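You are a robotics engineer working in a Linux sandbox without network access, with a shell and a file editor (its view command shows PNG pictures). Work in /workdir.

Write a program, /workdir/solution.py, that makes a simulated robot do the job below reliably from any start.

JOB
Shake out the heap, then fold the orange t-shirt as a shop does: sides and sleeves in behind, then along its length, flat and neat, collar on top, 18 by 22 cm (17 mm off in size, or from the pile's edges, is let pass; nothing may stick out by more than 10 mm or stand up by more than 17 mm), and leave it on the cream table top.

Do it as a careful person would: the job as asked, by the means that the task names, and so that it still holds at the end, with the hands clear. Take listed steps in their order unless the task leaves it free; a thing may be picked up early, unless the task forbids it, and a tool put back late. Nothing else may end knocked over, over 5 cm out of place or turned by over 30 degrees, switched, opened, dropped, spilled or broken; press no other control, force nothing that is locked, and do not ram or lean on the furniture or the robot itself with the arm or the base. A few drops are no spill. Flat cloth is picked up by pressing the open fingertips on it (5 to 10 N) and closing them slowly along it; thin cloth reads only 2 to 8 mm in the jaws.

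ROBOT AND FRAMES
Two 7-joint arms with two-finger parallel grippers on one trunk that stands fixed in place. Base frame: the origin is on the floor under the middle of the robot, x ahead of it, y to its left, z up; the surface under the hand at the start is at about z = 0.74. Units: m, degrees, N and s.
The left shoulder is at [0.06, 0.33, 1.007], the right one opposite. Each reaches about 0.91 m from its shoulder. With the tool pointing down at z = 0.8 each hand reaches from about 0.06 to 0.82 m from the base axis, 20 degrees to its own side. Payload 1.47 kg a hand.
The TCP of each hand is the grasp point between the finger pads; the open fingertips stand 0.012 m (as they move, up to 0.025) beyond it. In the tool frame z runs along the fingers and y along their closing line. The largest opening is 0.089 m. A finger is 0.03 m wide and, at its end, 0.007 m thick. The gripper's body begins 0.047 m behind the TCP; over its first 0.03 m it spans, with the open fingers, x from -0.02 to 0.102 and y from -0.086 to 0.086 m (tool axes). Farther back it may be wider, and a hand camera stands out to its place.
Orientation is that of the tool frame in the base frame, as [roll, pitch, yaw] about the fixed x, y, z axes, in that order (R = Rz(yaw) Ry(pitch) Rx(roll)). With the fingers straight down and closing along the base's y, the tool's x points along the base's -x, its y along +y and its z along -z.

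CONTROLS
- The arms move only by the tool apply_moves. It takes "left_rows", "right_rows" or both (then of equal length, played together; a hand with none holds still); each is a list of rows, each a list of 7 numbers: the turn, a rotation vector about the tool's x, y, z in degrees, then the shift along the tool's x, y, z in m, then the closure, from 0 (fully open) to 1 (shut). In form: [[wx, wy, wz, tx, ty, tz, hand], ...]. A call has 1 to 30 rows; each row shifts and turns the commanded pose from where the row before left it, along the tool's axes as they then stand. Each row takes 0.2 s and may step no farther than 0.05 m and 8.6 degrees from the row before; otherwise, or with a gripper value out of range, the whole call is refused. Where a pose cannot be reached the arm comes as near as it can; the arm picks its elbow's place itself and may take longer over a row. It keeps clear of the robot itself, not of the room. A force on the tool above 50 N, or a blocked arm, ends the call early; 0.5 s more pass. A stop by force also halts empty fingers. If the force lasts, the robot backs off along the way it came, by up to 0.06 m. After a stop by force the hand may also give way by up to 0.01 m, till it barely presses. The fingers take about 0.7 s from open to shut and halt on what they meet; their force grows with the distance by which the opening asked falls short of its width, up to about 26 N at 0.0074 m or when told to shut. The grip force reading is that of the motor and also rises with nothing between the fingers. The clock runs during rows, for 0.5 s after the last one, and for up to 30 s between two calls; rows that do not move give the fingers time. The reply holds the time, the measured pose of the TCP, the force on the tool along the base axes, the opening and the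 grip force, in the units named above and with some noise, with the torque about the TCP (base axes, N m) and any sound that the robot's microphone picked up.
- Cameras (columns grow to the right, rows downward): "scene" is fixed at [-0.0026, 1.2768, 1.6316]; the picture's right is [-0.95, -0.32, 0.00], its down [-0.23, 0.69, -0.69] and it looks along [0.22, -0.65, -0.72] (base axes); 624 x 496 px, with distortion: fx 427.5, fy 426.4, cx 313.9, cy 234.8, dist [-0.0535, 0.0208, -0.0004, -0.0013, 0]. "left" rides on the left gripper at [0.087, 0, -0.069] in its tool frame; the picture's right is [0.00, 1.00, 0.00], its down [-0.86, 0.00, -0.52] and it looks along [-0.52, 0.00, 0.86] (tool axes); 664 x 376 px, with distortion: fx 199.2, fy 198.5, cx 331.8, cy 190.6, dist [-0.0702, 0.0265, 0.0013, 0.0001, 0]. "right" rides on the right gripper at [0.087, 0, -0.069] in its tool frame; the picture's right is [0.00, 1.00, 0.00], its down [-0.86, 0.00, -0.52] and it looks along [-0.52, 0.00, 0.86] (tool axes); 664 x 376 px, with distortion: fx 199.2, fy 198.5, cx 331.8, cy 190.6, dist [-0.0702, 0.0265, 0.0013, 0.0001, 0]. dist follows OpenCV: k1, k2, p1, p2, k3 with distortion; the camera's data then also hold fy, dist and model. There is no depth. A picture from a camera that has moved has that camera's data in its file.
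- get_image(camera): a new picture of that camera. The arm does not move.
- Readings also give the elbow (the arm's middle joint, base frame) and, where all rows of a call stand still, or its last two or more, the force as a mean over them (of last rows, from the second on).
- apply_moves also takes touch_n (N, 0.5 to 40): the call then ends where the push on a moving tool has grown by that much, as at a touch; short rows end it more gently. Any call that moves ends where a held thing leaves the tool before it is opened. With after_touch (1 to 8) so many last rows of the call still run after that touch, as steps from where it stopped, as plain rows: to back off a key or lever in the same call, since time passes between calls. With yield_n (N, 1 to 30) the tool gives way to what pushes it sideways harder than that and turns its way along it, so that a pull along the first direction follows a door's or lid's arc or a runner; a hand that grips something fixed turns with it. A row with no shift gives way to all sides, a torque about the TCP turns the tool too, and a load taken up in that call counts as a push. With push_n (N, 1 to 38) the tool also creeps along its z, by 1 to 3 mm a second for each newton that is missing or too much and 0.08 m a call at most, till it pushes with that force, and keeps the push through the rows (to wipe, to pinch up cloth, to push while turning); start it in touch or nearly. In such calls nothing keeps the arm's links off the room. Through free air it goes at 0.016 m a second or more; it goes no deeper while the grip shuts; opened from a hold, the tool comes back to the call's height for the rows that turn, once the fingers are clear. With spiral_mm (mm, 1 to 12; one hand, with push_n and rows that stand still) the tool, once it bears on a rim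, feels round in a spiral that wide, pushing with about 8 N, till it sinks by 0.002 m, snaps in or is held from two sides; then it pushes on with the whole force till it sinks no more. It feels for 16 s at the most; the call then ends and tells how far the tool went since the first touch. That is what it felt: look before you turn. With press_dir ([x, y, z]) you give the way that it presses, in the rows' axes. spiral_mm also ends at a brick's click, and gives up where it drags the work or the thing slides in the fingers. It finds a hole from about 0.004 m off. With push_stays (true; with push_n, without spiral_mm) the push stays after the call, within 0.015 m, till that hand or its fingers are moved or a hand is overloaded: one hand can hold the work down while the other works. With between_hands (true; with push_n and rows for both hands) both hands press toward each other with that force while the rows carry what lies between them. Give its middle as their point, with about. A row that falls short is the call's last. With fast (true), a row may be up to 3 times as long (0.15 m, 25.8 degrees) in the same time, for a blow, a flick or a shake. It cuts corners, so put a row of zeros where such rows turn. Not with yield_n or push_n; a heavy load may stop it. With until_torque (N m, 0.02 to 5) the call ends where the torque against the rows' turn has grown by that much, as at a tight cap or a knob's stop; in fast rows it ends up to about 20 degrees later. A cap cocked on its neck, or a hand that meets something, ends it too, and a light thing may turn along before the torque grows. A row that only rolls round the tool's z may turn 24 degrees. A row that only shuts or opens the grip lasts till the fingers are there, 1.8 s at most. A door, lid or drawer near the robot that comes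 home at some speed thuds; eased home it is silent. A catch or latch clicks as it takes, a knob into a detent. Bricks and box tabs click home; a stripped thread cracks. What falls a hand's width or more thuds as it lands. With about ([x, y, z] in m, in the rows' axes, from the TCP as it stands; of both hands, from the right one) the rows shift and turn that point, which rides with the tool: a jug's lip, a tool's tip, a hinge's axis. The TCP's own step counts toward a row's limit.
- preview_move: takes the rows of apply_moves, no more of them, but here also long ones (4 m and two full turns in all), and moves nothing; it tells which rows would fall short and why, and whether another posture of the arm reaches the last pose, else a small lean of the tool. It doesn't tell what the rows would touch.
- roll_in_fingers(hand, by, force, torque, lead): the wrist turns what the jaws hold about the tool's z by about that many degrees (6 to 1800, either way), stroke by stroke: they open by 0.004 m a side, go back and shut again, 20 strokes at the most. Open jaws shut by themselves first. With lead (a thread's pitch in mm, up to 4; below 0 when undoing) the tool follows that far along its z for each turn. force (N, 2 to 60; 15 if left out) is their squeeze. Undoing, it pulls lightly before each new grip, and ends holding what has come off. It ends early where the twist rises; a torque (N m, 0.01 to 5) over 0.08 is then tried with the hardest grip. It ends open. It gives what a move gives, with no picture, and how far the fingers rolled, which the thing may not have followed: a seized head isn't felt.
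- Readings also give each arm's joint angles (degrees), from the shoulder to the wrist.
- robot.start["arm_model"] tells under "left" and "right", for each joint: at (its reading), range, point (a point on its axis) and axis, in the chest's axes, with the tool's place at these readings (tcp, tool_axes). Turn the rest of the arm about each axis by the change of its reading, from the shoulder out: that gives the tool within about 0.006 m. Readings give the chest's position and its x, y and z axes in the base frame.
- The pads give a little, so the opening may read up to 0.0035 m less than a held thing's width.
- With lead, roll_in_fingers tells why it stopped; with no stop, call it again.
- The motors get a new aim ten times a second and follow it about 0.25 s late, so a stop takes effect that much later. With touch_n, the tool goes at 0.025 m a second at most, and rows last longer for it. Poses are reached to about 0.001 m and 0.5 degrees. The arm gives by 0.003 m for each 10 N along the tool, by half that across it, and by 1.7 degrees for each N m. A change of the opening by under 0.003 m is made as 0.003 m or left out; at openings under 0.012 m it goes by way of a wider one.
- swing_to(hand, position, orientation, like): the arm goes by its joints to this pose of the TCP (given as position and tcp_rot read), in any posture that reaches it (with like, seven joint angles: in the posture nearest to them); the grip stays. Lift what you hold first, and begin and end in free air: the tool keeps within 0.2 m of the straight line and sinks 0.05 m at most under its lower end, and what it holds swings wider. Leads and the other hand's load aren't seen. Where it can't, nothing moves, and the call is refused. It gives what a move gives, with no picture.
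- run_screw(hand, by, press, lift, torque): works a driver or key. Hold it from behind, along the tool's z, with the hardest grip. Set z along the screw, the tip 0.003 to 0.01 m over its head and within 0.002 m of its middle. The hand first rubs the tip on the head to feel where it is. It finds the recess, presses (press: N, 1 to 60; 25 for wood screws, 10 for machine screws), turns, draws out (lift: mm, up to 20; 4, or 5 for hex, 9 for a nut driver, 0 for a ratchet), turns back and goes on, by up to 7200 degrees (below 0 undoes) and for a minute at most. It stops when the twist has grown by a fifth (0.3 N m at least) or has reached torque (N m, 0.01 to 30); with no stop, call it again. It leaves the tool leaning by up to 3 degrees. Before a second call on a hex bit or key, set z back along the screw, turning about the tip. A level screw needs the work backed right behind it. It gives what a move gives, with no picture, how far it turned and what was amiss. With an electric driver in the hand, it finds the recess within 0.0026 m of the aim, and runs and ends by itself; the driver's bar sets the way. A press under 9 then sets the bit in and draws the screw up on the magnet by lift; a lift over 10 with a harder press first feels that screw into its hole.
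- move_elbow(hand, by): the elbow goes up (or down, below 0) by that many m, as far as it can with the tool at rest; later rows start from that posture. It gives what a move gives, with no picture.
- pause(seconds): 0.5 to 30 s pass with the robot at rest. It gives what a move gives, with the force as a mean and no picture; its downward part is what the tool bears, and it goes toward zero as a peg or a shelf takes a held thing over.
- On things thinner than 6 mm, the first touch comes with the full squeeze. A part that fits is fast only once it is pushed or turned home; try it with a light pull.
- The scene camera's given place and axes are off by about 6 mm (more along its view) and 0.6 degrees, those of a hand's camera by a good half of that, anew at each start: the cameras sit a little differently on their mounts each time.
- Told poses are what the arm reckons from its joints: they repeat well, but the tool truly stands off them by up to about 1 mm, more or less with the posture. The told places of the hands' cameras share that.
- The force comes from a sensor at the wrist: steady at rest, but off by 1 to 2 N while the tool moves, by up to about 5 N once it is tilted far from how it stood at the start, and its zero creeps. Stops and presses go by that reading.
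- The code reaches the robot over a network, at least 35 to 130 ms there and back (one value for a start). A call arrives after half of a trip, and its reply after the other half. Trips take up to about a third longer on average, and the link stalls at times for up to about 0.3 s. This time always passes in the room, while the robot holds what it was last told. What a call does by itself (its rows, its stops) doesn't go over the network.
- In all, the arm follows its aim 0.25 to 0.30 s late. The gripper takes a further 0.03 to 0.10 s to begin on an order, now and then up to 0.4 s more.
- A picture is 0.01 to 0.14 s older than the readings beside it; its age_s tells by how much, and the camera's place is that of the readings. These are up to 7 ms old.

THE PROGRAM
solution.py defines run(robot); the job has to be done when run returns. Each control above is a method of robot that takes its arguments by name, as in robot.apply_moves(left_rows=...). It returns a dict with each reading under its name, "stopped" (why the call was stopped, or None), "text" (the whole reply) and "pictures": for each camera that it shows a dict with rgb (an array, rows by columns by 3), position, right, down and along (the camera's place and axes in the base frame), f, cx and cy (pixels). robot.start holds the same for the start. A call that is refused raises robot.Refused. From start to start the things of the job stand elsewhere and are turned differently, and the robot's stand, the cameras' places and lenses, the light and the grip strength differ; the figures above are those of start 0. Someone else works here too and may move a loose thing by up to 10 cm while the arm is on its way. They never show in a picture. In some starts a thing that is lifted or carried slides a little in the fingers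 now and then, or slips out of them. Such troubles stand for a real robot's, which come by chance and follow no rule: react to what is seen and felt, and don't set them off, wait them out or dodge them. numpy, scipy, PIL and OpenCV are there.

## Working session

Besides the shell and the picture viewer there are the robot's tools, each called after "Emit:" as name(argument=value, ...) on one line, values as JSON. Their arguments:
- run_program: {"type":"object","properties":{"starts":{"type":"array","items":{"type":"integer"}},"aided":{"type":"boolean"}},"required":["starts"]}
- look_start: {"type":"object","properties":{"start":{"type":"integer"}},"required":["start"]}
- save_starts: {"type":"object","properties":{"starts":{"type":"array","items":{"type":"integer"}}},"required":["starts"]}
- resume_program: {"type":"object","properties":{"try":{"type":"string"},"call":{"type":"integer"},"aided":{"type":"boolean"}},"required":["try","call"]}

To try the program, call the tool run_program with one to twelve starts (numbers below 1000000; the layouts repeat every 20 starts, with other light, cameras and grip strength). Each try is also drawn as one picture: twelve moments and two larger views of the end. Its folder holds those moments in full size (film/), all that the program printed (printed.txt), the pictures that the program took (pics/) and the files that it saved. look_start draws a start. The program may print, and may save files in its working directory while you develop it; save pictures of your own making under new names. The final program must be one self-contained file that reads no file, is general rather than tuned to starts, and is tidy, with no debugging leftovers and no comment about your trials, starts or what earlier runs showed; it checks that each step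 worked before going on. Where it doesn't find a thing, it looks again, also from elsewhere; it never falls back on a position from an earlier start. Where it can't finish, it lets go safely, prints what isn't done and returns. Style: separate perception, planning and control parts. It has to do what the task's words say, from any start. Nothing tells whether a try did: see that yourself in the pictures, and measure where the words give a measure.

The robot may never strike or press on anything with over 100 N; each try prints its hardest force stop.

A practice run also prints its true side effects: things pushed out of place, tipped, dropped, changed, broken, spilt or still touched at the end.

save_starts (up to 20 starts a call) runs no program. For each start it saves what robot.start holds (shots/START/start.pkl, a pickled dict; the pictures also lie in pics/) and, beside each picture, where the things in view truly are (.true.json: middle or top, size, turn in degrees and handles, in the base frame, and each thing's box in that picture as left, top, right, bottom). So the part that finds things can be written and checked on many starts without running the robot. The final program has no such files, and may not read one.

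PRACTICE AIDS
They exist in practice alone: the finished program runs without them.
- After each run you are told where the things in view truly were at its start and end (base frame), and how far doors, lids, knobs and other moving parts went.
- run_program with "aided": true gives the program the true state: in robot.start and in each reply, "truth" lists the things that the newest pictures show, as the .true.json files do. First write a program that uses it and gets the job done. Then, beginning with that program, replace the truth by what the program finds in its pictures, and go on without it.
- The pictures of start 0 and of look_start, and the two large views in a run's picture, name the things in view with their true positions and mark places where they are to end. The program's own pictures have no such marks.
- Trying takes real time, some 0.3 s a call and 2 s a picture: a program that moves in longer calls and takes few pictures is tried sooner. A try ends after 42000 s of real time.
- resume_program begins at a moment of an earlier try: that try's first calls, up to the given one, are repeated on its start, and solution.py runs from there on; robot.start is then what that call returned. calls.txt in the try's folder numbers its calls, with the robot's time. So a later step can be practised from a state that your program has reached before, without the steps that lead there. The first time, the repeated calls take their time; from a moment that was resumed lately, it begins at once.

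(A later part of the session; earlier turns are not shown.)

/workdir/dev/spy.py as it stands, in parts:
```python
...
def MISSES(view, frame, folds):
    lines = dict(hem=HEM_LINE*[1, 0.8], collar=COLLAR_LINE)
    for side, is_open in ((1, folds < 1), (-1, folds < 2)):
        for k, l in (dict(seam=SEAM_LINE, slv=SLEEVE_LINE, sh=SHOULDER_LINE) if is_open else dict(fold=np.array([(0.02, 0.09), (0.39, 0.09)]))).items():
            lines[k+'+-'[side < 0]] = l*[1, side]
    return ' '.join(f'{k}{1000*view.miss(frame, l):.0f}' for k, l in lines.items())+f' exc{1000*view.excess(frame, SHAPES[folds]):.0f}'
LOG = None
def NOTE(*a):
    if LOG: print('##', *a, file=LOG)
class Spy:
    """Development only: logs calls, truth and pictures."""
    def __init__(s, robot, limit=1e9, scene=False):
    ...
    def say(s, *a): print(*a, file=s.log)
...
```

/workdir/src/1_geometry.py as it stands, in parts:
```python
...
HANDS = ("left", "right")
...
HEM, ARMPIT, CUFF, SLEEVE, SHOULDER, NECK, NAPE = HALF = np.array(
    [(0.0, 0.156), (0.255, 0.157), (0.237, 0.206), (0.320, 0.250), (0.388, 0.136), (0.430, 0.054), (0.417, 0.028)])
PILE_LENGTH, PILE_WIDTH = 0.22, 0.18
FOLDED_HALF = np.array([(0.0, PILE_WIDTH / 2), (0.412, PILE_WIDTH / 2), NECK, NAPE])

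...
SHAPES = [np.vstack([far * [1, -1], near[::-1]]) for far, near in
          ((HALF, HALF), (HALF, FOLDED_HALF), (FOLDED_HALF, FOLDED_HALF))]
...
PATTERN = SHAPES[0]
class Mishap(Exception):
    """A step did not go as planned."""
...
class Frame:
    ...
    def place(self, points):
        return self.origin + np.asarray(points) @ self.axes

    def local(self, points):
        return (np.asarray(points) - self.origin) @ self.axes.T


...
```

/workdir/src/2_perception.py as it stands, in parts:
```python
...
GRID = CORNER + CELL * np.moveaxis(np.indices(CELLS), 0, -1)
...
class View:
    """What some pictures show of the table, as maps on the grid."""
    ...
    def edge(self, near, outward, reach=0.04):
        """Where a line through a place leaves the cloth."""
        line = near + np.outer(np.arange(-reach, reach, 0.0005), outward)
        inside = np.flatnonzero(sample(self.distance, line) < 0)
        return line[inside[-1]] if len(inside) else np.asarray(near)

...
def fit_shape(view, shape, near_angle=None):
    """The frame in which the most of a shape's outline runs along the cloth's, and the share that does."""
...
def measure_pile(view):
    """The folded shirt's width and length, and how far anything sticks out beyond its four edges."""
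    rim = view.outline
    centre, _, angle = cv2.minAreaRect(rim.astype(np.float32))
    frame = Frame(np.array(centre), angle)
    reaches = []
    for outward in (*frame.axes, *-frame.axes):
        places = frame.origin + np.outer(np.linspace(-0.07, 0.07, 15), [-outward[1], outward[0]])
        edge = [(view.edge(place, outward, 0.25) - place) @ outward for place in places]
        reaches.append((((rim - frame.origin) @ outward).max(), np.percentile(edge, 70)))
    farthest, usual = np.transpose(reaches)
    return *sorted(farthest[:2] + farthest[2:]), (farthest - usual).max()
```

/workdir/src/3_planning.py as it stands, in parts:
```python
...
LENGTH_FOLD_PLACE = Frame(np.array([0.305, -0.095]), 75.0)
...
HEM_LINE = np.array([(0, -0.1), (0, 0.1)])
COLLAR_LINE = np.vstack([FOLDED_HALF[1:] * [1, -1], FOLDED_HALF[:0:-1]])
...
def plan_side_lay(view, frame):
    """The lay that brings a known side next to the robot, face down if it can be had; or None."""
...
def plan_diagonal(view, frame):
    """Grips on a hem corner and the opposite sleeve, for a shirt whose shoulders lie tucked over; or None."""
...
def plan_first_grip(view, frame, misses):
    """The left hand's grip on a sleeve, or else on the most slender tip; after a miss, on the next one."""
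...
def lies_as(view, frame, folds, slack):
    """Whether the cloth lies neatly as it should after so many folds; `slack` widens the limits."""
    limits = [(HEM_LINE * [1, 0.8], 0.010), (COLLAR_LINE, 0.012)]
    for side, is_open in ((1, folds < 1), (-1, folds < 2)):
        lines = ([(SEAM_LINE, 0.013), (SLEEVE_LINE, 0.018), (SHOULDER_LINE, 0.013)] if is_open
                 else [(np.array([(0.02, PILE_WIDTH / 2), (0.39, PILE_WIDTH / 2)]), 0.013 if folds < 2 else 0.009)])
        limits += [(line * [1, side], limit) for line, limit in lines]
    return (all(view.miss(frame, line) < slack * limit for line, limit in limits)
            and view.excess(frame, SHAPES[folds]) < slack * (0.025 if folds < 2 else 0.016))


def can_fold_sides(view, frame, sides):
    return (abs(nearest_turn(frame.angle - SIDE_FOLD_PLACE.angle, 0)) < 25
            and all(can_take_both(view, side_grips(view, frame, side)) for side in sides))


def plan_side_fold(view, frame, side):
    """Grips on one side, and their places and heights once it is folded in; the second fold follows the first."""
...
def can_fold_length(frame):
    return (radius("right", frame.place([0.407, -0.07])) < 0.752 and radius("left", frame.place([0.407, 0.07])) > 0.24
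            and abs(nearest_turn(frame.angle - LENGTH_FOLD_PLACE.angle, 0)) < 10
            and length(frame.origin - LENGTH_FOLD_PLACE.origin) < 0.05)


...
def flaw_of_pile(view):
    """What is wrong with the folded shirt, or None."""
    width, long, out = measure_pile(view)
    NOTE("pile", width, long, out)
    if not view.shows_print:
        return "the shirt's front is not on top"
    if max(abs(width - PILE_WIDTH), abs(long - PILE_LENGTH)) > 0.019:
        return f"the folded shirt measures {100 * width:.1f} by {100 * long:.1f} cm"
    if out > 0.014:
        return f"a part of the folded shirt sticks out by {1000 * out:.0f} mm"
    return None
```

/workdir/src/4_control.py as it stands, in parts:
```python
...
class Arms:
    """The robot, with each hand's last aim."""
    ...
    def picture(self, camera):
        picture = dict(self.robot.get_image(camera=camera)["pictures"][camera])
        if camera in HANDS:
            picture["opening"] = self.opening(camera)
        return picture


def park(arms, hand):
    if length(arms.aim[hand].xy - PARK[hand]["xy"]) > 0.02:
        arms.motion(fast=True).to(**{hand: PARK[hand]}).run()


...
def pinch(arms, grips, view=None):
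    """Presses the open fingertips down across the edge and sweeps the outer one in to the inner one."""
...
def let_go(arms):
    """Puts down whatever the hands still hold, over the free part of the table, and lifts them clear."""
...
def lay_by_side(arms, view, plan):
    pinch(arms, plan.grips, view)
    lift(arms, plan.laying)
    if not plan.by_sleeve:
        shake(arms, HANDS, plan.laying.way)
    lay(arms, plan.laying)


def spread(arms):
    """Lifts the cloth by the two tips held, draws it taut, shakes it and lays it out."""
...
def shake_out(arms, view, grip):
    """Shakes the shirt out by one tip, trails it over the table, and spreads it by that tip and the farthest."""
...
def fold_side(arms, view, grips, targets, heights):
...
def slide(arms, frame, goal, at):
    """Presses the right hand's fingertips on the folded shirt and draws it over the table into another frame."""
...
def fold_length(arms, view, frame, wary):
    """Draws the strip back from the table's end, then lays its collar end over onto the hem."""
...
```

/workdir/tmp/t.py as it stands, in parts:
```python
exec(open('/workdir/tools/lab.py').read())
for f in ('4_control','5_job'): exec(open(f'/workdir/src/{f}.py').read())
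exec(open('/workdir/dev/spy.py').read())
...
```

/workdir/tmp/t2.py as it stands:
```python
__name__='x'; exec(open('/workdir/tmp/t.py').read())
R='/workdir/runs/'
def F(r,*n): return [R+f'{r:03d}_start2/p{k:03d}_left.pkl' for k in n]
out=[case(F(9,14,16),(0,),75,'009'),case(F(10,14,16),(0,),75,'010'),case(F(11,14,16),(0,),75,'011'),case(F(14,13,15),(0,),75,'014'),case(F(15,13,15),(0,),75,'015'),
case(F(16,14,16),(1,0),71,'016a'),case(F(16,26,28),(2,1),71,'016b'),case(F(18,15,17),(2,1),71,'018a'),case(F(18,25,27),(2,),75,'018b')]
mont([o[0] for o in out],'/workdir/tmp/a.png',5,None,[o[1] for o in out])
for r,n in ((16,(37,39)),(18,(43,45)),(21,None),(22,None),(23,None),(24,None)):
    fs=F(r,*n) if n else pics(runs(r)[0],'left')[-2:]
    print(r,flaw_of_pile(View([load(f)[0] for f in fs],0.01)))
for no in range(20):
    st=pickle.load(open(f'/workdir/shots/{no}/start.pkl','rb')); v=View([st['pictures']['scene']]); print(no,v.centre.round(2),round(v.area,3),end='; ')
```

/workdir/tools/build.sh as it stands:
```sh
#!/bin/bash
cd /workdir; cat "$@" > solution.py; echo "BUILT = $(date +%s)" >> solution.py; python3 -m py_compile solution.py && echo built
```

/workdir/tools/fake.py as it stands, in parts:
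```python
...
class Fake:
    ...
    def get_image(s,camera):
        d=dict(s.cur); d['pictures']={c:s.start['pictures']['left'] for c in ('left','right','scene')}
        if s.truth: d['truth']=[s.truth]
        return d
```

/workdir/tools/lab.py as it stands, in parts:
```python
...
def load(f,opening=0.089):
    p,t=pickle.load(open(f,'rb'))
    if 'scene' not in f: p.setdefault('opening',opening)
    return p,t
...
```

View /workdir/tmp/a.png

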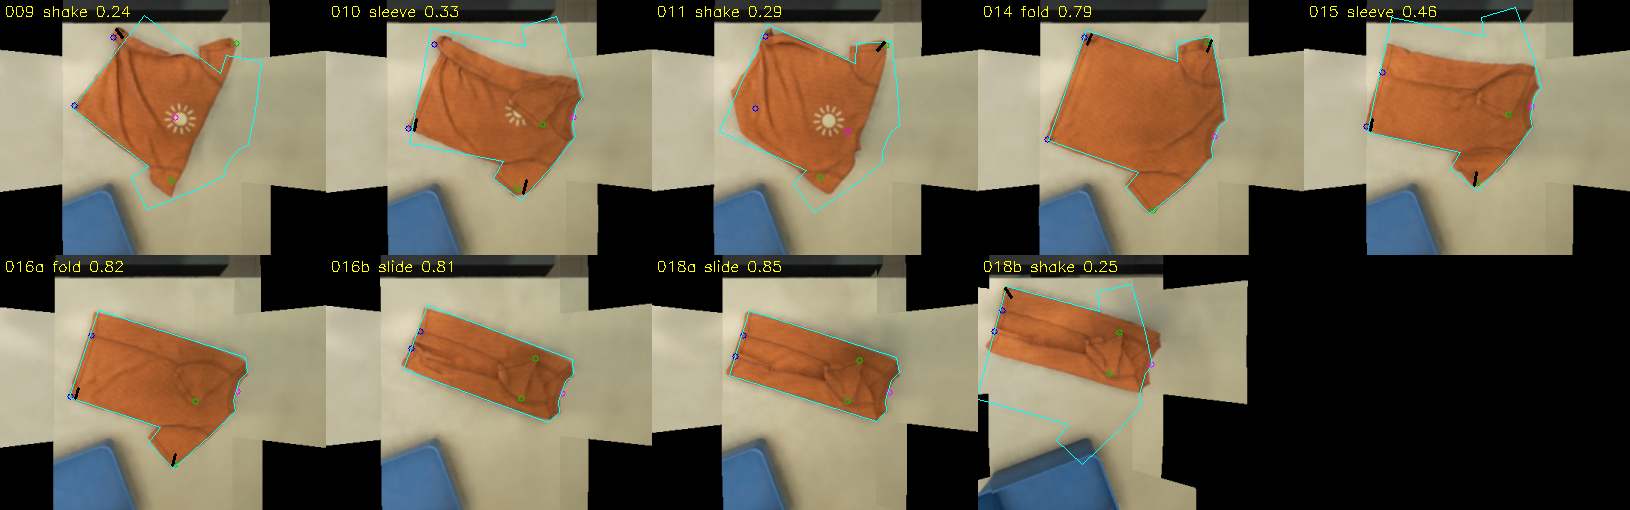

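```bash
cd /workdir && cat > tools/sub.py <<'E'
def sub(f,a,b):
    s=open(f).read(); assert s.count(a)==1,(f,s.count(a),a); open(f,'w').write(s.replace(a,b))
P1,P2,P3,P4,P5=['/workdir/src/'+f for f in ('1_geometry.py','2_perception.py','3_planning.py','4_control.py','5_job.py')]
E
python3 - <<'E'
exec(open('/workdir/tools/sub.py').read())
sub(P3,"limits = [(HEM_LINE * [1, 0.8], 0.010), (COLLAR_LINE, 0.012)]","limits = [(HEM_LINE * [1, 0.8], 0.011 + 0.003 * folds), (COLLAR_LINE, 0.012 + 0.003 * folds)]")
sub(P3,"0.013 if folds < 2 else 0.009)])","0.013)])")
sub(P3,"slack * (0.025 if folds < 2 else 0.016))","slack * (0.025 if folds < 2 else 0.02))")
sub(P1,"PILE_LENGTH, PILE_WIDTH = 0.22, 0.18\n","PRINT = np.array([0.28, 0.0])\nPILE_LENGTH, PILE_WIDTH = 0.22, 0.18\n")
sub(P2,'''    """The folded shirt's width and length, and how far anything sticks out beyond its four edges."""''','''    """The folded shirt's width and length, how far anything sticks out beyond its four edges,
    and, by the place of the print, how far the collar lies short of its edge."""''')
sub(P2,'''    return *sorted(farthest[:2] + farthest[2:]), (farthest - usual).max()''','''    middle = frame.local(GRID[view.cloth & ~view.orange].mean(0))
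    short = (farthest - np.r_[middle, -middle]).max() - (NECK[0] - PRINT[0])
    return *sorted(farthest[:2] + farthest[2:]), (farthest - usual).max(), short''')
sub(P3,'''    width, long, out = measure_pile(view)
    NOTE("pile", width, long, out)
    if not view.shows_print:
        return "the shirt's front is not on top"
''','''    if not view.shows_print:
        return "the shirt's front is not on top"
    width, long, out, short = measure_pile(view)
    NOTE("pile", *np.round([width, long, out, short], 3))
    if short > 0.017:
        return f"the collar lies {1000 * short:.0f} mm short of the pile's edge"
''')
E
python3 tmp/t2.py | grep -A1 -E "^018b|pile"
cat > dev/main.py <<'E'


job_run = run
def run(robot):
    spy = Spy(robot, LIMIT)
    try: job_run(spy)
    except TimeoutError: spy.say('timeout')
    else: spy.get_image(camera='scene')
LIMIT = 165*60
E
cat > tools/dry2.py <<'E'
"""Dry run of the whole job with canned pictures."""
import sys, os, pickle, glob, numpy as np
sys.path[:0]=['/workdir','/workdir/tools']
from fake import Fake
D='/workdir/tmp/001_start2'; os.makedirs(D,exist_ok=True); os.chdir(D)
import solution as S
def L(r,*n,s=2): return [dict(pickle.load(open(glob.glob(f'/workdir/runs/{r:03d}_start{s}/p{k:03d}_*.pkl')[0],'rb'))[0],opening=0.089) for k in n]
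P6=sorted(glob.glob('/workdir/runs/006_start2/p*_left.pkl')); n=[int(os.path.basename(f)[1:4]) for f in P6]
tr=[int(os.path.basename(f)[1:4]) for f in sorted(glob.glob('/workdir/runs/006_start2/p*_right.pkl'))]
seq=[L(6,*n[:2]),L(6,44),L(6,29),L(10,14,16),L(14,13,15),L(16,14,16),L(18,15,17),L(18,25,27),L(23,15,17)]
sv,lk=S.survey,S.look
def survey(a,c,h): sv(a,c,h); return seq.pop(0)
def look(a,hand,*r): p=lk(a,hand,*r); return L(6,tr[0])[0] if hand=='right' else p
S.survey,S.look=survey,look; S.View.agrees_with=lambda *a,**k:True; S.View.whole=True
S.run(Fake(2,ik=len(sys.argv)>1)); print(open('log.txt').read())
E
tools/build.sh src/[1-5]_*.py dev/spy.py dev/main.py && time python3 tools/dry2.py ik | grep -v " pic " | cut -c1-230
```

```text
018b 0.077 True False
    fold? 2 Frame(origin=array([ 0.30867375, -0.09429665]), angle=73.95071553442213) 1.0 True hem10 collar8 fold+5 fold-3 exc11
--
    pile 0.185 0.223 0.004 0.033
16 the collar lies 33 mm short of the pile's edge
    pile 0.188 0.205 0.006 -0.012
18 None
    pile 0.187 0.237 0.008 0.052
21 the collar lies 52 mm short of the pile's edge
    pile 0.188 0.239 0.007 0.046
22 the collar lies 46 mm short of the pile's edge
    pile 0.187 0.213 0.003 0.001
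23 None
    pile 0.189 0.211 0.004 -0.002
24 None
built
The shirt is folded and lies on the table.
1 apply 8r 0/2.2 t2.2 r[0.3, -0.25, 1.064] F[0.0, 0.0, 0.0] w89.0  
2 apply 5r 0/1.6 t3.8 l[0.46, 0.246, 1.154] F[0.0, 0.0, 0.0] w89.0  
4 apply 9r 1/2.4 t6.2 l[0.46, 0.294, 1.154] F[0.0, 0.0, 0.0] w89.0  
## state () 0.0301 False the shirt is not folded
## shake out None 0.030128 0
6 apply 5r 0/1.6 t7.8 l[0.532, 0.495, 0.884] F[0.0, 0.0, 0.0] w50.0  
8 apply 3r 0/1.2 t9.0 l[0.532, 0.495, 0.767] F[0.0, 0.0, 0.0] w50.0  
9 apply 8r 0/2.2 t11.2 l[0.534, 0.47, 0.767] F[0.0, 0.0, 0.0] w4.0  
10 apply 16r 1/3.8 t15.0 l[0.42, 0.2, 1.304] F[0.0, 0.0, 0.0] w4.0  
11 apply 8r 0/2.2 t17.2 l[0.414, 0.202, 1.304] F[0.0, 0.0, 0.0] w4.0  
12 apply 22r 1/5.0 t22.2 l[0.4, 0.64, 0.785] F[0.0, 0.0, 0.0] w4.0  
13 apply 4r 0/1.4 t23.6 r[0.376, 0.223, 1.074] F[0.0, 0.0, 0.0] w89.0  
15 apply 2r 0/1.0 t24.6 r[0.319, 0.203, 0.884] F[0.0, 0.0, 0.0] w50.0  
16 apply 3r 0/1.2 t25.8 r[0.319, 0.203, 0.767] F[0.0, 0.0, 0.0] w50.0  
17 apply 8r 0/2.2 t28.0 r[0.329, 0.226, 0.767] F[0.0, 0.0, 0.0] w4.0  
18 apply 12r 1/3.0 t31.0 l[0.48, 0.46, 1.164] F[0.0, 0.0, 0.0] w4.0 r[0.479, 0.049, 1.164] F[0.0, 0.0, 0.0] w4.0  
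19 apply 3r 0/1.2 t32.2 l[0.48, 0.56, 1.164] F[0.0, 0.0, 0.0] w4.0  
20 apply 1r 0/0.8 t33.0 l[0.48, 0.548, 1.164] F[0.0, 0.0, 0.0] w4.0 r[0.479, 0.049, 1.164] F[0.0, 0.0, 0.0] w4.0  
21 apply 8r 0/2.2 t35.2 l[0.478, 0.547, 1.164] F[0.0, 0.0, 0.0] w4.0 r[0.474, 0.046, 1.163] F[0.0, 0.0, 0.0] w4.0  
22 apply 19r 1/4.4 t39.6 l[0.26, 0.548, 0.772] F[0.0, 0.0, 0.0] w4.0 r[0.26, 0.05, 0.772] F[0.0, 0.0, 0.0] w4.0  
23 apply 8r 0/2.2 t41.8 l[0.253, 0.59, 0.866] F[0.0, 0.0, 0.0] w40.0 r[0.251, 0.008, 0.866] F[0.0, 0.0, 0.0] w40.0  
24 apply 3r 0/1.2 t43.0 r[0.3, -0.25, 1.064] F[0.0, 0.0, 0.0] w89.0  
25 apply 4r 0/1.4 t44.4 l[0.46, 0.246, 1.154] F[0.0, 0.0, 0.0] w89.0  
27 apply 9r 1/2.4 t46.8 l[0.46, 0.294, 1.154] F[0.0, 0.0, 0.0] w89.0  
## state () 0.1103 False the shirt is not folded
## diagonal Frame(origin=array([0.52858334, 0.27893173]), angle=179.63655445621694) {'left': Grip(edge=array([0.224, 0.536]), inward=array([ 0.21117025, -0.9774493 ]), bite=0.028, facing=12.19094079654667, lean=(0, 0)), 'right': G
29 apply 9r 0/2.4 t49.2 l[0.225, 0.533, 0.884] F[0.0, 0.0, 0.0] w50.0 r[0.528, 0.126, 0.884] F[0.0, 0.0, 0.0] w50.0  
32 apply 3r 0/1.2 t50.4 l[0.225, 0.533, 0.767] F[0.0, 0.0, 0.0] w50.0 r[0.528, 0.126, 0.767] F[0.0, 0.0, 0.0] w50.0  
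33 apply 8r 0/2.2 t52.6 l[0.23, 0.509, 0.767] F[0.0, 0.0, 0.0] w4.0 r[0.509, 0.143, 0.767] F[0.0, 0.0, 0.0] w4.0  
34 apply 12r 1/3.0 t55.6 l[0.48, 0.5, 1.164] F[0.0, 0.0, 0.0] w4.0 r[0.479, 0.049, 1.164] F[0.0, 0.0, 0.0] w4.0  
35 apply 2r 0/1.0 t56.6 l[0.48, 0.56, 1.164] F[0.0, 0.0, 0.0] w4.0  
36 apply 1r 0/0.8 t57.4 l[0.48, 0.548, 1.164] F[0.0, 0.0, 0.0] w4.0 r[0.479, 0.049, 1.164] F[0.0, 0.0, 0.0] w4.0  
37 apply 8r 1/2.2 t59.6 l[0.478, 0.547, 1.164] F[0.0, 0.0, 0.0] w4.0 r[0.474, 0.046, 1.163] F[0.0, 0.0, 0.0] w4.0  
38 apply 19r 1/4.4 t64.0 l[0.26, 0.548, 0.772] F[0.0, 0.0, 0.0] w4.0 r[0.26, 0.05, 0.772] F[0.0, 0.0, 0.0] w4.0  
39 apply 8r 0/2.2 t66.2 l[0.278, 0.587, 0.866] F[0.0, 0.0, 0.0] w40.0 r[0.267, 0.008, 0.866] F[0.0, 0.0, 0.0] w40.0  
40 apply 3r 0/1.2 t67.4 r[0.3, -0.25, 1.064] F[0.0, 0.0, 0.0] w89.0  
41 apply 4r 0/1.4 t68.8 l[0.46, 0.294, 1.154] F[0.0, 0.0, 0.0] w89.0  
43 apply 9r 0/2.4 t71.2 l[0.46, 0.246, 1.154] F[0.0, 0.0, 0.0] w89.0  
## state () 0.1029 False the shirt is not folded
## side lay Frame(origin=array([0.12321154, 0.14707075]), angle=38.0748153335741) SideLay(grips={'left': Grip(edge=array([0.50863597, 0.28179199]), inward=array([-0.98615508, -0.1658257 ]), bite=0.028, facing=-80.45479551194859, l
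45 apply 13r 1/3.2 t74.4 l[0.506, 0.281, 0.884] F[0.0, 0.0, 0.0] w50.0 r[0.218, 0.038, 0.884] F[0.0, 0.0, 0.0] w50.0  
48 apply 3r 0/1.2 t75.6 l[0.506, 0.281, 0.767] F[0.0, 0.0, 0.0] w50.0 r[0.218, 0.038, 0.767] F[0.0, 0.0, 0.0] w50.0  
49 apply 8r 0/2.2 t77.8 l[0.481, 0.277, 0.767] F[0.0, 0.0, 0.0] w4.0 r[0.233, 0.058, 0.767] F[0.0, 0.0, 0.0] w4.0  
50 apply 11r 0/2.8 t80.6 l[0.561, 0.368, 1.175] F[0.0, 0.0, 0.0] w4.0 r[0.4, 0.089, 1.1] F[0.0, 0.0, 0.0] w4.0  
51 apply 8r 1/2.2 t82.8 l[0.556, 0.368, 1.175] F[0.0, 0.0, 0.0] w4.0 r[0.4, 0.089, 1.1] F[0.0, 0.0, 0.0] w4.0  
52 apply 19r 1/4.4 t87.2 l[0.361, 0.483, 0.772] F[0.0, 0.0, 0.0] w4.0 r[0.265, 0.167, 0.772] F[0.0, 0.0, 0.0] w4.0  
53 apply 8r 1/2.2 t89.4 l[0.394, 0.512, 0.866] F[0.0, 0.0, 0.0] w40.0 r[0.262, 0.124, 0.866] F[0.0, 0.0, 0.0] w40.0  
54 apply 4r 0/1.4 t90.8 r[0.3, -0.25, 1.064] F[0.0, 0.0, 0.0] w89.0  
55 apply 3r 0/1.2 t92.0 l[0.441, 0.332, 1.154] F[0.0, 0.0, 0.0] w89.0  
57 apply 9r 1/2.4 t94.4 l[0.441, 0.284, 1.154] F[0.0, 0.0, 0.0] w89.0  
## state (0,) 0.1101 True the shirt is not folded
## side lay Frame(origin=array([0.36761857, 0.10183433]), angle=79.11903765624399) SideLay(grips={'left': Grip(edge=array([0.65434599, 0.37636561]), inward=array([-0.97672232,  0.2145076 ]), bite=0.035, facing=77.61335900636402, l
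59 apply 7r 0/2.0 t96.4 l[0.645, 0.378, 0.884] F[0.0, 0.0, 0.0] w50.0 r[0.482, 0.086, 0.884] F[0.0, 0.0, 0.0] w50.0  
62 apply 3r 1/1.2 t97.6 l[0.645, 0.378, 0.767] F[0.0, 0.0, 0.0] w50.0 r[0.482, 0.086, 0.767] F[0.0, 0.0, 0.0] w50.0  
63 apply 8r 0/2.2 t99.8 l[0.62, 0.384, 0.767] F[0.0, 0.0, 0.0] w4.0 r[0.458, 0.091, 0.767] F[0.0, 0.0, 0.0] w4.0  
64 apply 12r 1/3.0 t102.8 l[0.573, 0.438, 1.242] F[0.0, 0.0, 0.0] w4.0 r[0.541, 0.101, 1.202] F[0.0, 0.0, 0.0] w4.0  
65 apply 21r 2/4.8 t107.6 l[0.28, 0.465, 0.772] F[0.0, 0.0, 0.0] w4.0 r[0.29, 0.13, 0.772] F[0.0, 0.0, 0.0] w4.0  
66 apply 8r 1/2.2 t109.8 l[0.239, 0.452, 0.866] F[0.0, 0.0, 0.0] w40.0 r[0.249, 0.117, 0.866] F[0.0, 0.0, 0.0] w40.0  
67 apply 4r 0/1.4 t111.2 r[0.3, -0.25, 1.064] F[0.0, 0.0, 0.0] w89.0  
68 apply 4r 0/1.4 t112.6 l[0.441, 0.284, 1.154] F[0.0, 0.0, 0.0] w89.0  
70 apply 9r 1/2.4 t115.0 l[0.441, 0.332, 1.154] F[0.0, 0.0, 0.0] w89.0  
## state (0,) 0.1443 False the shirt is not folded
## fold? 0 Frame(origin=array([0.36708074, 0.08712982]), angle=70.63693824194428) 1.0 True hem2 collar6 seam+3 slv+7 sh+3 seam-4 slv-5 sh-4 exc13
72 apply 12r 1/3.0 t118.0 l[0.252, 0.469, 0.884] F[0.0, 0.0, 0.0] w50.0 r[0.234, 0.149, 0.884] F[0.0, 0.0, 0.0] w50.0  
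75 apply 3r 1/1.2 t119.2 l[0.252, 0.469, 0.767] F[0.0, 0.0, 0.0] w50.0 r[0.234, 0.149, 0.767] F[0.0, 0.0, 0.0] w50.0  
76 apply 8r 0/2.2 t121.4 l[0.276, 0.46, 0.767] F[0.0, 0.0, 0.0] w4.0 r[0.258, 0.141, 0.767] F[0.0, 0.0, 0.0] w4.0  
77 apply 6r 1/1.8 t123.2 l[0.426, 0.408, 0.866] F[0.0, 0.0, 0.0] w4.0 r[0.298, 0.127, 0.8] F[0.0, 0.0, 0.0] w4.0  
78 apply 4r 0/1.4 t124.6 l[0.506, 0.38, 0.773] F[0.0, 0.0, 0.0] w4.0 r[0.32, 0.119, 0.775] F[0.0, 0.0, 0.0] w4.0  
79 apply 8r 1/2.2 t126.8 l[0.537, 0.369, 0.867] F[0.0, 0.0, 0.0] w40.0 r[0.351, 0.108, 0.869] F[0.0, 0.0, 0.0] w40.0  
80 apply 4r 0/1.4 t128.2 r[0.3, -0.25, 1.064] F[0.0, 0.0, 0.0] w89.0  
81 apply 3r 0/1.2 t129.4 l[0.438, 0.266, 1.134] F[0.0, 0.0, 0.0] w89.0  
83 apply 9r 1/2.4 t131.8 l[0.438, 0.314, 1.134] F[0.0, 0.0, 0.0] w89.0  
## state (1, 0) 0.1095 False the shirt is not folded
## fold? 1 Frame(origin=array([0.37130976, 0.08325486]), angle=72.0839179373933) 1.0 True hem5 collar9 fold+6 seam-2 slv-8 sh-3 exc10
85 apply 12r 1/3.0 t134.8 l[0.694, 0.308, 0.884] F[0.0, 0.0, 0.0] w50.0 r[0.518, 0.052, 0.884] F[0.0, 0.0, 0.0] w50.0  
88 apply 3r 1/1.2 t136.0 l[0.694, 0.308, 0.767] F[0.0, 0.0, 0.0] w50.0 r[0.518, 0.052, 0.767] F[0.0, 0.0, 0.0] w50.0  
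89 apply 8r 0/2.2 t138.2 l[0.67, 0.316, 0.767] F[0.0, 0.0, 0.0] w4.0 r[0.494, 0.059, 0.767] F[0.0, 0.0, 0.0] w4.0  
90 apply 6r 0/1.8 t140.0 l[0.516, 0.365, 0.872] F[0.0, 0.0, 0.0] w4.0 r[0.457, 0.071, 0.798] F[0.0, 0.0, 0.0] w4.0  
91 apply 4r 0/1.4 t141.4 l[0.435, 0.392, 0.778] F[0.0, 0.0, 0.0] w4.0 r[0.438, 0.077, 0.775] F[0.0, 0.0, 0.0] w4.0  
92 apply 8r 0/2.2 t143.6 l[0.404, 0.402, 0.872] F[0.0, 0.0, 0.0] w40.0 r[0.406, 0.088, 0.869] F[0.0, 0.0, 0.0] w40.0  
93 apply 4r 0/1.4 t145.0 r[0.3, -0.25, 1.064] F[0.0, 0.0, 0.0] w89.0  
94 apply 3r 0/1.2 t146.2 l[0.437, 0.264, 1.084] F[0.0, 0.0, 0.0] w89.0  
96 apply 9r 0/2.4 t148.6 l[0.437, 0.312, 1.084] F[0.0, 0.0, 0.0] w89.0  
## state (2, 1) 0.0753 False the shirt is not folded
## fold? 2 Frame(origin=array([0.37287607, 0.08188828]), angle=72.28621045316545) 1.0 True hem7 collar9 fold+6 fold-3 exc10
98 apply 4r 0/1.4 t150.0 r[0.391, 0.139, 0.864] F[0.0, 0.0, 0.0] w89.0  
99 apply 3r 0/1.2 t151.2 r[0.391, 0.139, 0.758] F[0.0, 0.0, 0.0] w89.0  
100 apply 13r 0/3.2 t154.4 r[0.32, -0.037, 0.758] F[0.0, 0.0, 0.0] w89.0  
101 apply 3r 0/1.2 t155.6 r[0.32, -0.037, 0.864] F[0.0, 0.0, 0.0] w89.0  
102 apply 3r 0/1.2 t156.8 r[0.3, -0.25, 1.064] F[0.0, 0.0, 0.0] w89.0  
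103 apply 2r 0/1.0 t157.8 l[0.361, 0.137, 1.084] F[0.0, 0.0, 0.0] w89.0  
105 apply 9r 0/2.4 t160.2 l[0.361, 0.088, 1.084] F[0.0, 0.0, 0.0] w89.0  
## state (2,) 0.0758 False the shirt is not folded
## fold? 2 Frame(origin=array([ 0.3089894 , -0.09432483]), angle=74.04797207191923) 1.0 True hem10 collar9 fold+6 fold-3 exc11
107 apply 11r 1/2.8 t163.0 l[0.351, 0.319, 0.884] F[0.0, 0.0, 0.0] w50.0 r[0.487, 0.27, 0.884] F[0.0, 0.0, 0.0] w50.0  
110 apply 3r 0/1.2 t164.2 l[0.351, 0.319, 0.767] F[0.0, 0.0, 0.0] w50.0 r[0.487, 0.27, 0.766] F[0.0, 0.0, 0.0] w50.0  
111 apply 8r 0/2.2 t166.4 l[0.344, 0.295, 0.767] F[0.0, 0.0, 0.0] w4.0 r[0.48, 0.246, 0.766] F[0.0, 0.0, 0.0] w4.0  
112 apply 12r 1/3.0 t169.4 l[0.3, 0.142, 0.916] F[0.0, 0.0, 0.0] w4.0 r[0.442, 0.103, 0.916] F[0.0, 0.0, 0.0] w4.0  
## hem Frame(origin=array([ 0.330976  , -0.01740546]), angle=74.04797207191923) Frame(origin=array([ 0.330976  , -0.01740546]), angle=74.04797207191923)
115 apply 6r 0/1.8 t171.2 l[0.272, 0.043, 0.782] F[0.0, 0.0, 0.0] w4.0 r[0.414, 0.006, 0.782] F[0.0, 0.0, 0.0] w4.0  
116 apply 20r 1/4.6 t175.8 l[0.269, 0.034, 0.86] F[0.0, 0.0, 0.0] w84.0 r[0.411, -0.003, 0.86] F[0.0, 0.0, 0.0] w84.0  
117 apply 3r 0/1.2 t177.0 r[0.3, -0.25, 1.064] F[0.0, 0.0, 0.0] w89.0  
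118 apply 4r 0/1.4 t178.4 l[0.361, 0.113, 0.974] F[0.0, 0.0, 0.0] w89.0  
120 apply 9r 0/2.4 t180.8 l[0.361, 0.064, 0.974] F[0.0, 0.0, 0.0] w89.0  
## pile 0.187 0.213 0.003 0.0
## state (3,) 0.0373 True None
122 apply 6r 0/1.8 t182.6 l[0.35, 0.72, 1.064] F[0.0, 0.0, 0.0] w89.0  

real	0m46.362s
user	0m45.132s
sys	0m1.491s
```

```bash
cd /workdir && cat > src/5_job.py <<'E'
# ---------------------------------------------------------------------------------------------
# The job
# ---------------------------------------------------------------------------------------------

TIME_ALLOWED, TIME_TO_REDO = 640, 220
LOOKOUTS = [(0.44, 0.28), (0.50, 0.65), (0.50, 0.0)]


class Job:
    """Looks at the shirt, takes the step that its state calls for, and looks again."""

    def __init__(self, arms):
        self.arms = arms
        overview = View([arms.picture("scene")])
        self.centre = overview.centre if overview.found else LOOKOUTS[0]
        self.angle, self.folds = None, ()
        self.lays = self.misses = self.setbacks = 0
        self.wary = True

    def expect(self, frame, *folds):
        """Notes the frame in which a step should have left the shirt, and how many folds it may have now."""
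        self.centre = frame.place([SHAPES[folds[0]][:, 0].max() / 2, 0]) if frame else LOOKOUTS[0]
        self.angle, self.folds = frame and frame.angle, folds

    def find(self):
        folds = max(self.folds, default=0)
        view = View(survey(self.arms, self.centre, (0.5, 0.48, 0.43, 0.32)[folds]), (0.003, 0.004, 0.005, 0.01)[folds])
        for lookout in LOOKOUTS:
            if view.whole:
                break
            view = View(survey(self.arms, view.centre if view.found else lookout, 0.54))
        if not view.found:
            raise Mishap("the shirt is not in sight")
        self.centre = view.centre
        return view

    def fold_on(self, view):
        """Makes the next fold if the shirt lies ready for it, and returns whether it did."""
        slack = min(1 + 0.15 * max(self.lays - 3, 0) + 0.25 * self.setbacks, 1.8)
        for folds in (count for count in self.folds if count < 3 and not view.shows_print):
            frame = fit_shape(view, SHAPES[folds], self.angle)[0]
            NOTE("fold?", folds, frame, slack, lies_as(view, frame, folds, slack), MISSES(view, frame, folds))
            if not lies_as(view, frame, folds, slack):
                continue
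            if folds < 2 and can_fold_sides(view, frame, (1, -1)[folds:]):
                fold_side(self.arms, view if self.wary else None, *plan_side_fold(view, frame, (1, -1)[folds]))
                self.expect(frame, folds + 1, folds)
                return True
            if folds == 2 and can_fold_length(frame):
                self.expect(fold_length(self.arms, view, frame, self.wary), 3)
                return True
            if folds == 2:
                slide(self.arms, frame, LENGTH_FOLD_PLACE, at=0.06)
                self.expect(LENGTH_FOLD_PLACE, 2)
                return True
        return False

    def lay_out(self, view):
        """Brings the shirt a step nearer to lying flat on its face."""
        check = view if self.wary else None
        self.setbacks += max(self.folds, default=0) > 0
        self.folds = ()
        frames = [fit_shape(view, PATTERN, angle)[0] for angle in dict.fromkeys([self.angle, None]) if view.area > 0.055]
        for frame in frames if self.lays < 7 and self.misses < 2 else ():
            side_lay, diagonal = plan_side_lay(view, frame), plan_diagonal(view, frame)
            if side_lay:
                NOTE("side lay", side_lay.by_sleeve, frame, side_lay.goal)
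                lay_by_side(self.arms, check, side_lay)
                self.expect(side_lay.goal, 0)
            elif diagonal:
                NOTE("diagonal", frame)
                pinch(self.arms, diagonal, check)
                spread(self.arms)
                self.expect(None)
            else:
                continue
            self.lays += 1
            return
        NOTE("shake out", frames, view.area, self.misses)
        shake_out(self.arms, check, plan_first_grip(view, frames[-1] if frames else None, self.misses))
        self.expect(None)
        self.lays = 0

    def work(self):
        """Works until the shirt is folded or the time is up. Returns what is still amiss, if anything."""
        amiss = "the shirt has not been found"
        while self.arms.elapsed < TIME_ALLOWED and self.misses < 10:
            try:
                view = self.find()
                amiss = flaw_of_pile(view) if self.folds == (3,) else "the shirt is not folded"
                NOTE("state", self.folds, round(view.area, 4), view.shows_print, amiss)
                if not amiss or (self.folds == (3,) and self.arms.elapsed > TIME_ALLOWED - TIME_TO_REDO):
                    break
                if not self.fold_on(view):
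                    self.lay_out(view)
                self.wary, self.misses = True, 0
            except Moved:
                NOTE("moved")
                self.wary = False
            except Mishap as mishap:
                print(f"Trying again: {mishap}.")
                NOTE("mishap", mishap)
                self.wary, self.misses = True, self.misses + 1
                let_go(self.arms)
        return amiss


def run(robot):
    arms = Arms(robot)
    try:
        amiss = Job(arms).work()
        for hand in HANDS:
            park(arms, hand)
    except Mishap as mishap:
        amiss = f"the arms could not be cleared, as {mishap}"
    print(f"Not done: {amiss}." if amiss else "The shirt is folded and lies on the table.")
E
python3 - <<'E'
exec(open('/workdir/tools/sub.py').read())
sub('dev/spy.py',"""    if LOG: print('##', *a, file=LOG)""","""    if LOG: print('##', *a, file=LOG)
    COUNT[a[0]] = COUNT.get(a[0], 0)+1
    if COUNT.get('mishap', 0) > 5 or COUNT.get('shake out', 0) > 4 or (a[0] == 'state' and a[1] == (3,) and a[-1]): raise TimeoutError""")
sub('dev/spy.py',"LOG = None","LOG = None; COUNT = {}")
E
tools/build.sh src/[1-5]_*.py dev/spy.py dev/main.py && python3 tools/dry2.py | grep -E "##|folded|Error|rror" | cut -c1-200
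```

```text
built
The shirt is folded and lies on the table.
## state () 0.0301 False the shirt is not folded
## shake out [] 0.030128 0
## state () 0.1103 False the shirt is not folded
## diagonal Frame(origin=array([0.52858334, 0.27893173]), angle=179.63655445621694)
## state () 0.1029 False the shirt is not folded
## side lay False Frame(origin=array([0.12321154, 0.14707075]), angle=38.0748153335741) Frame(origin=array([0.385, 0.1  ]), angle=np.float64(75.0))
## state (0,) 0.1101 True the shirt is not folded
## side lay True Frame(origin=array([0.36761857, 0.10183433]), angle=79.11903765624399) Frame(origin=array([0.385, 0.1  ]), angle=np.float64(75.0))
## state (0,) 0.1443 False the shirt is not folded
## fold? 0 Frame(origin=array([0.36708074, 0.08712982]), angle=70.63693824194428) 1.0 True hem2 collar6 seam+3 slv+7 sh+3 seam-4 slv-5 sh-4 exc13
## state (1, 0) 0.1095 False the shirt is not folded
## fold? 1 Frame(origin=array([0.37130976, 0.08325486]), angle=72.0839179373933) 1.0 True hem5 collar9 fold+6 seam-2 slv-8 sh-3 exc10
## state (2, 1) 0.0753 False the shirt is not folded
## fold? 2 Frame(origin=array([0.37287607, 0.08188828]), angle=72.28621045316545) 1.0 True hem7 collar9 fold+6 fold-3 exc10
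## state (2,) 0.0758 False the shirt is not folded
## fold? 2 Frame(origin=array([ 0.3089894 , -0.09432483]), angle=74.04797207191923) 1.0 True hem10 collar9 fold+6 fold-3 exc11
## hem Frame(origin=array([ 0.330976  , -0.01740546]), angle=74.04797207191923) Frame(origin=array([ 0.330976  , -0.01740546]), angle=74.04797207191923)
## pile 0.187 0.213 0.003 0.0
## state (3,) 0.0373 True None
```

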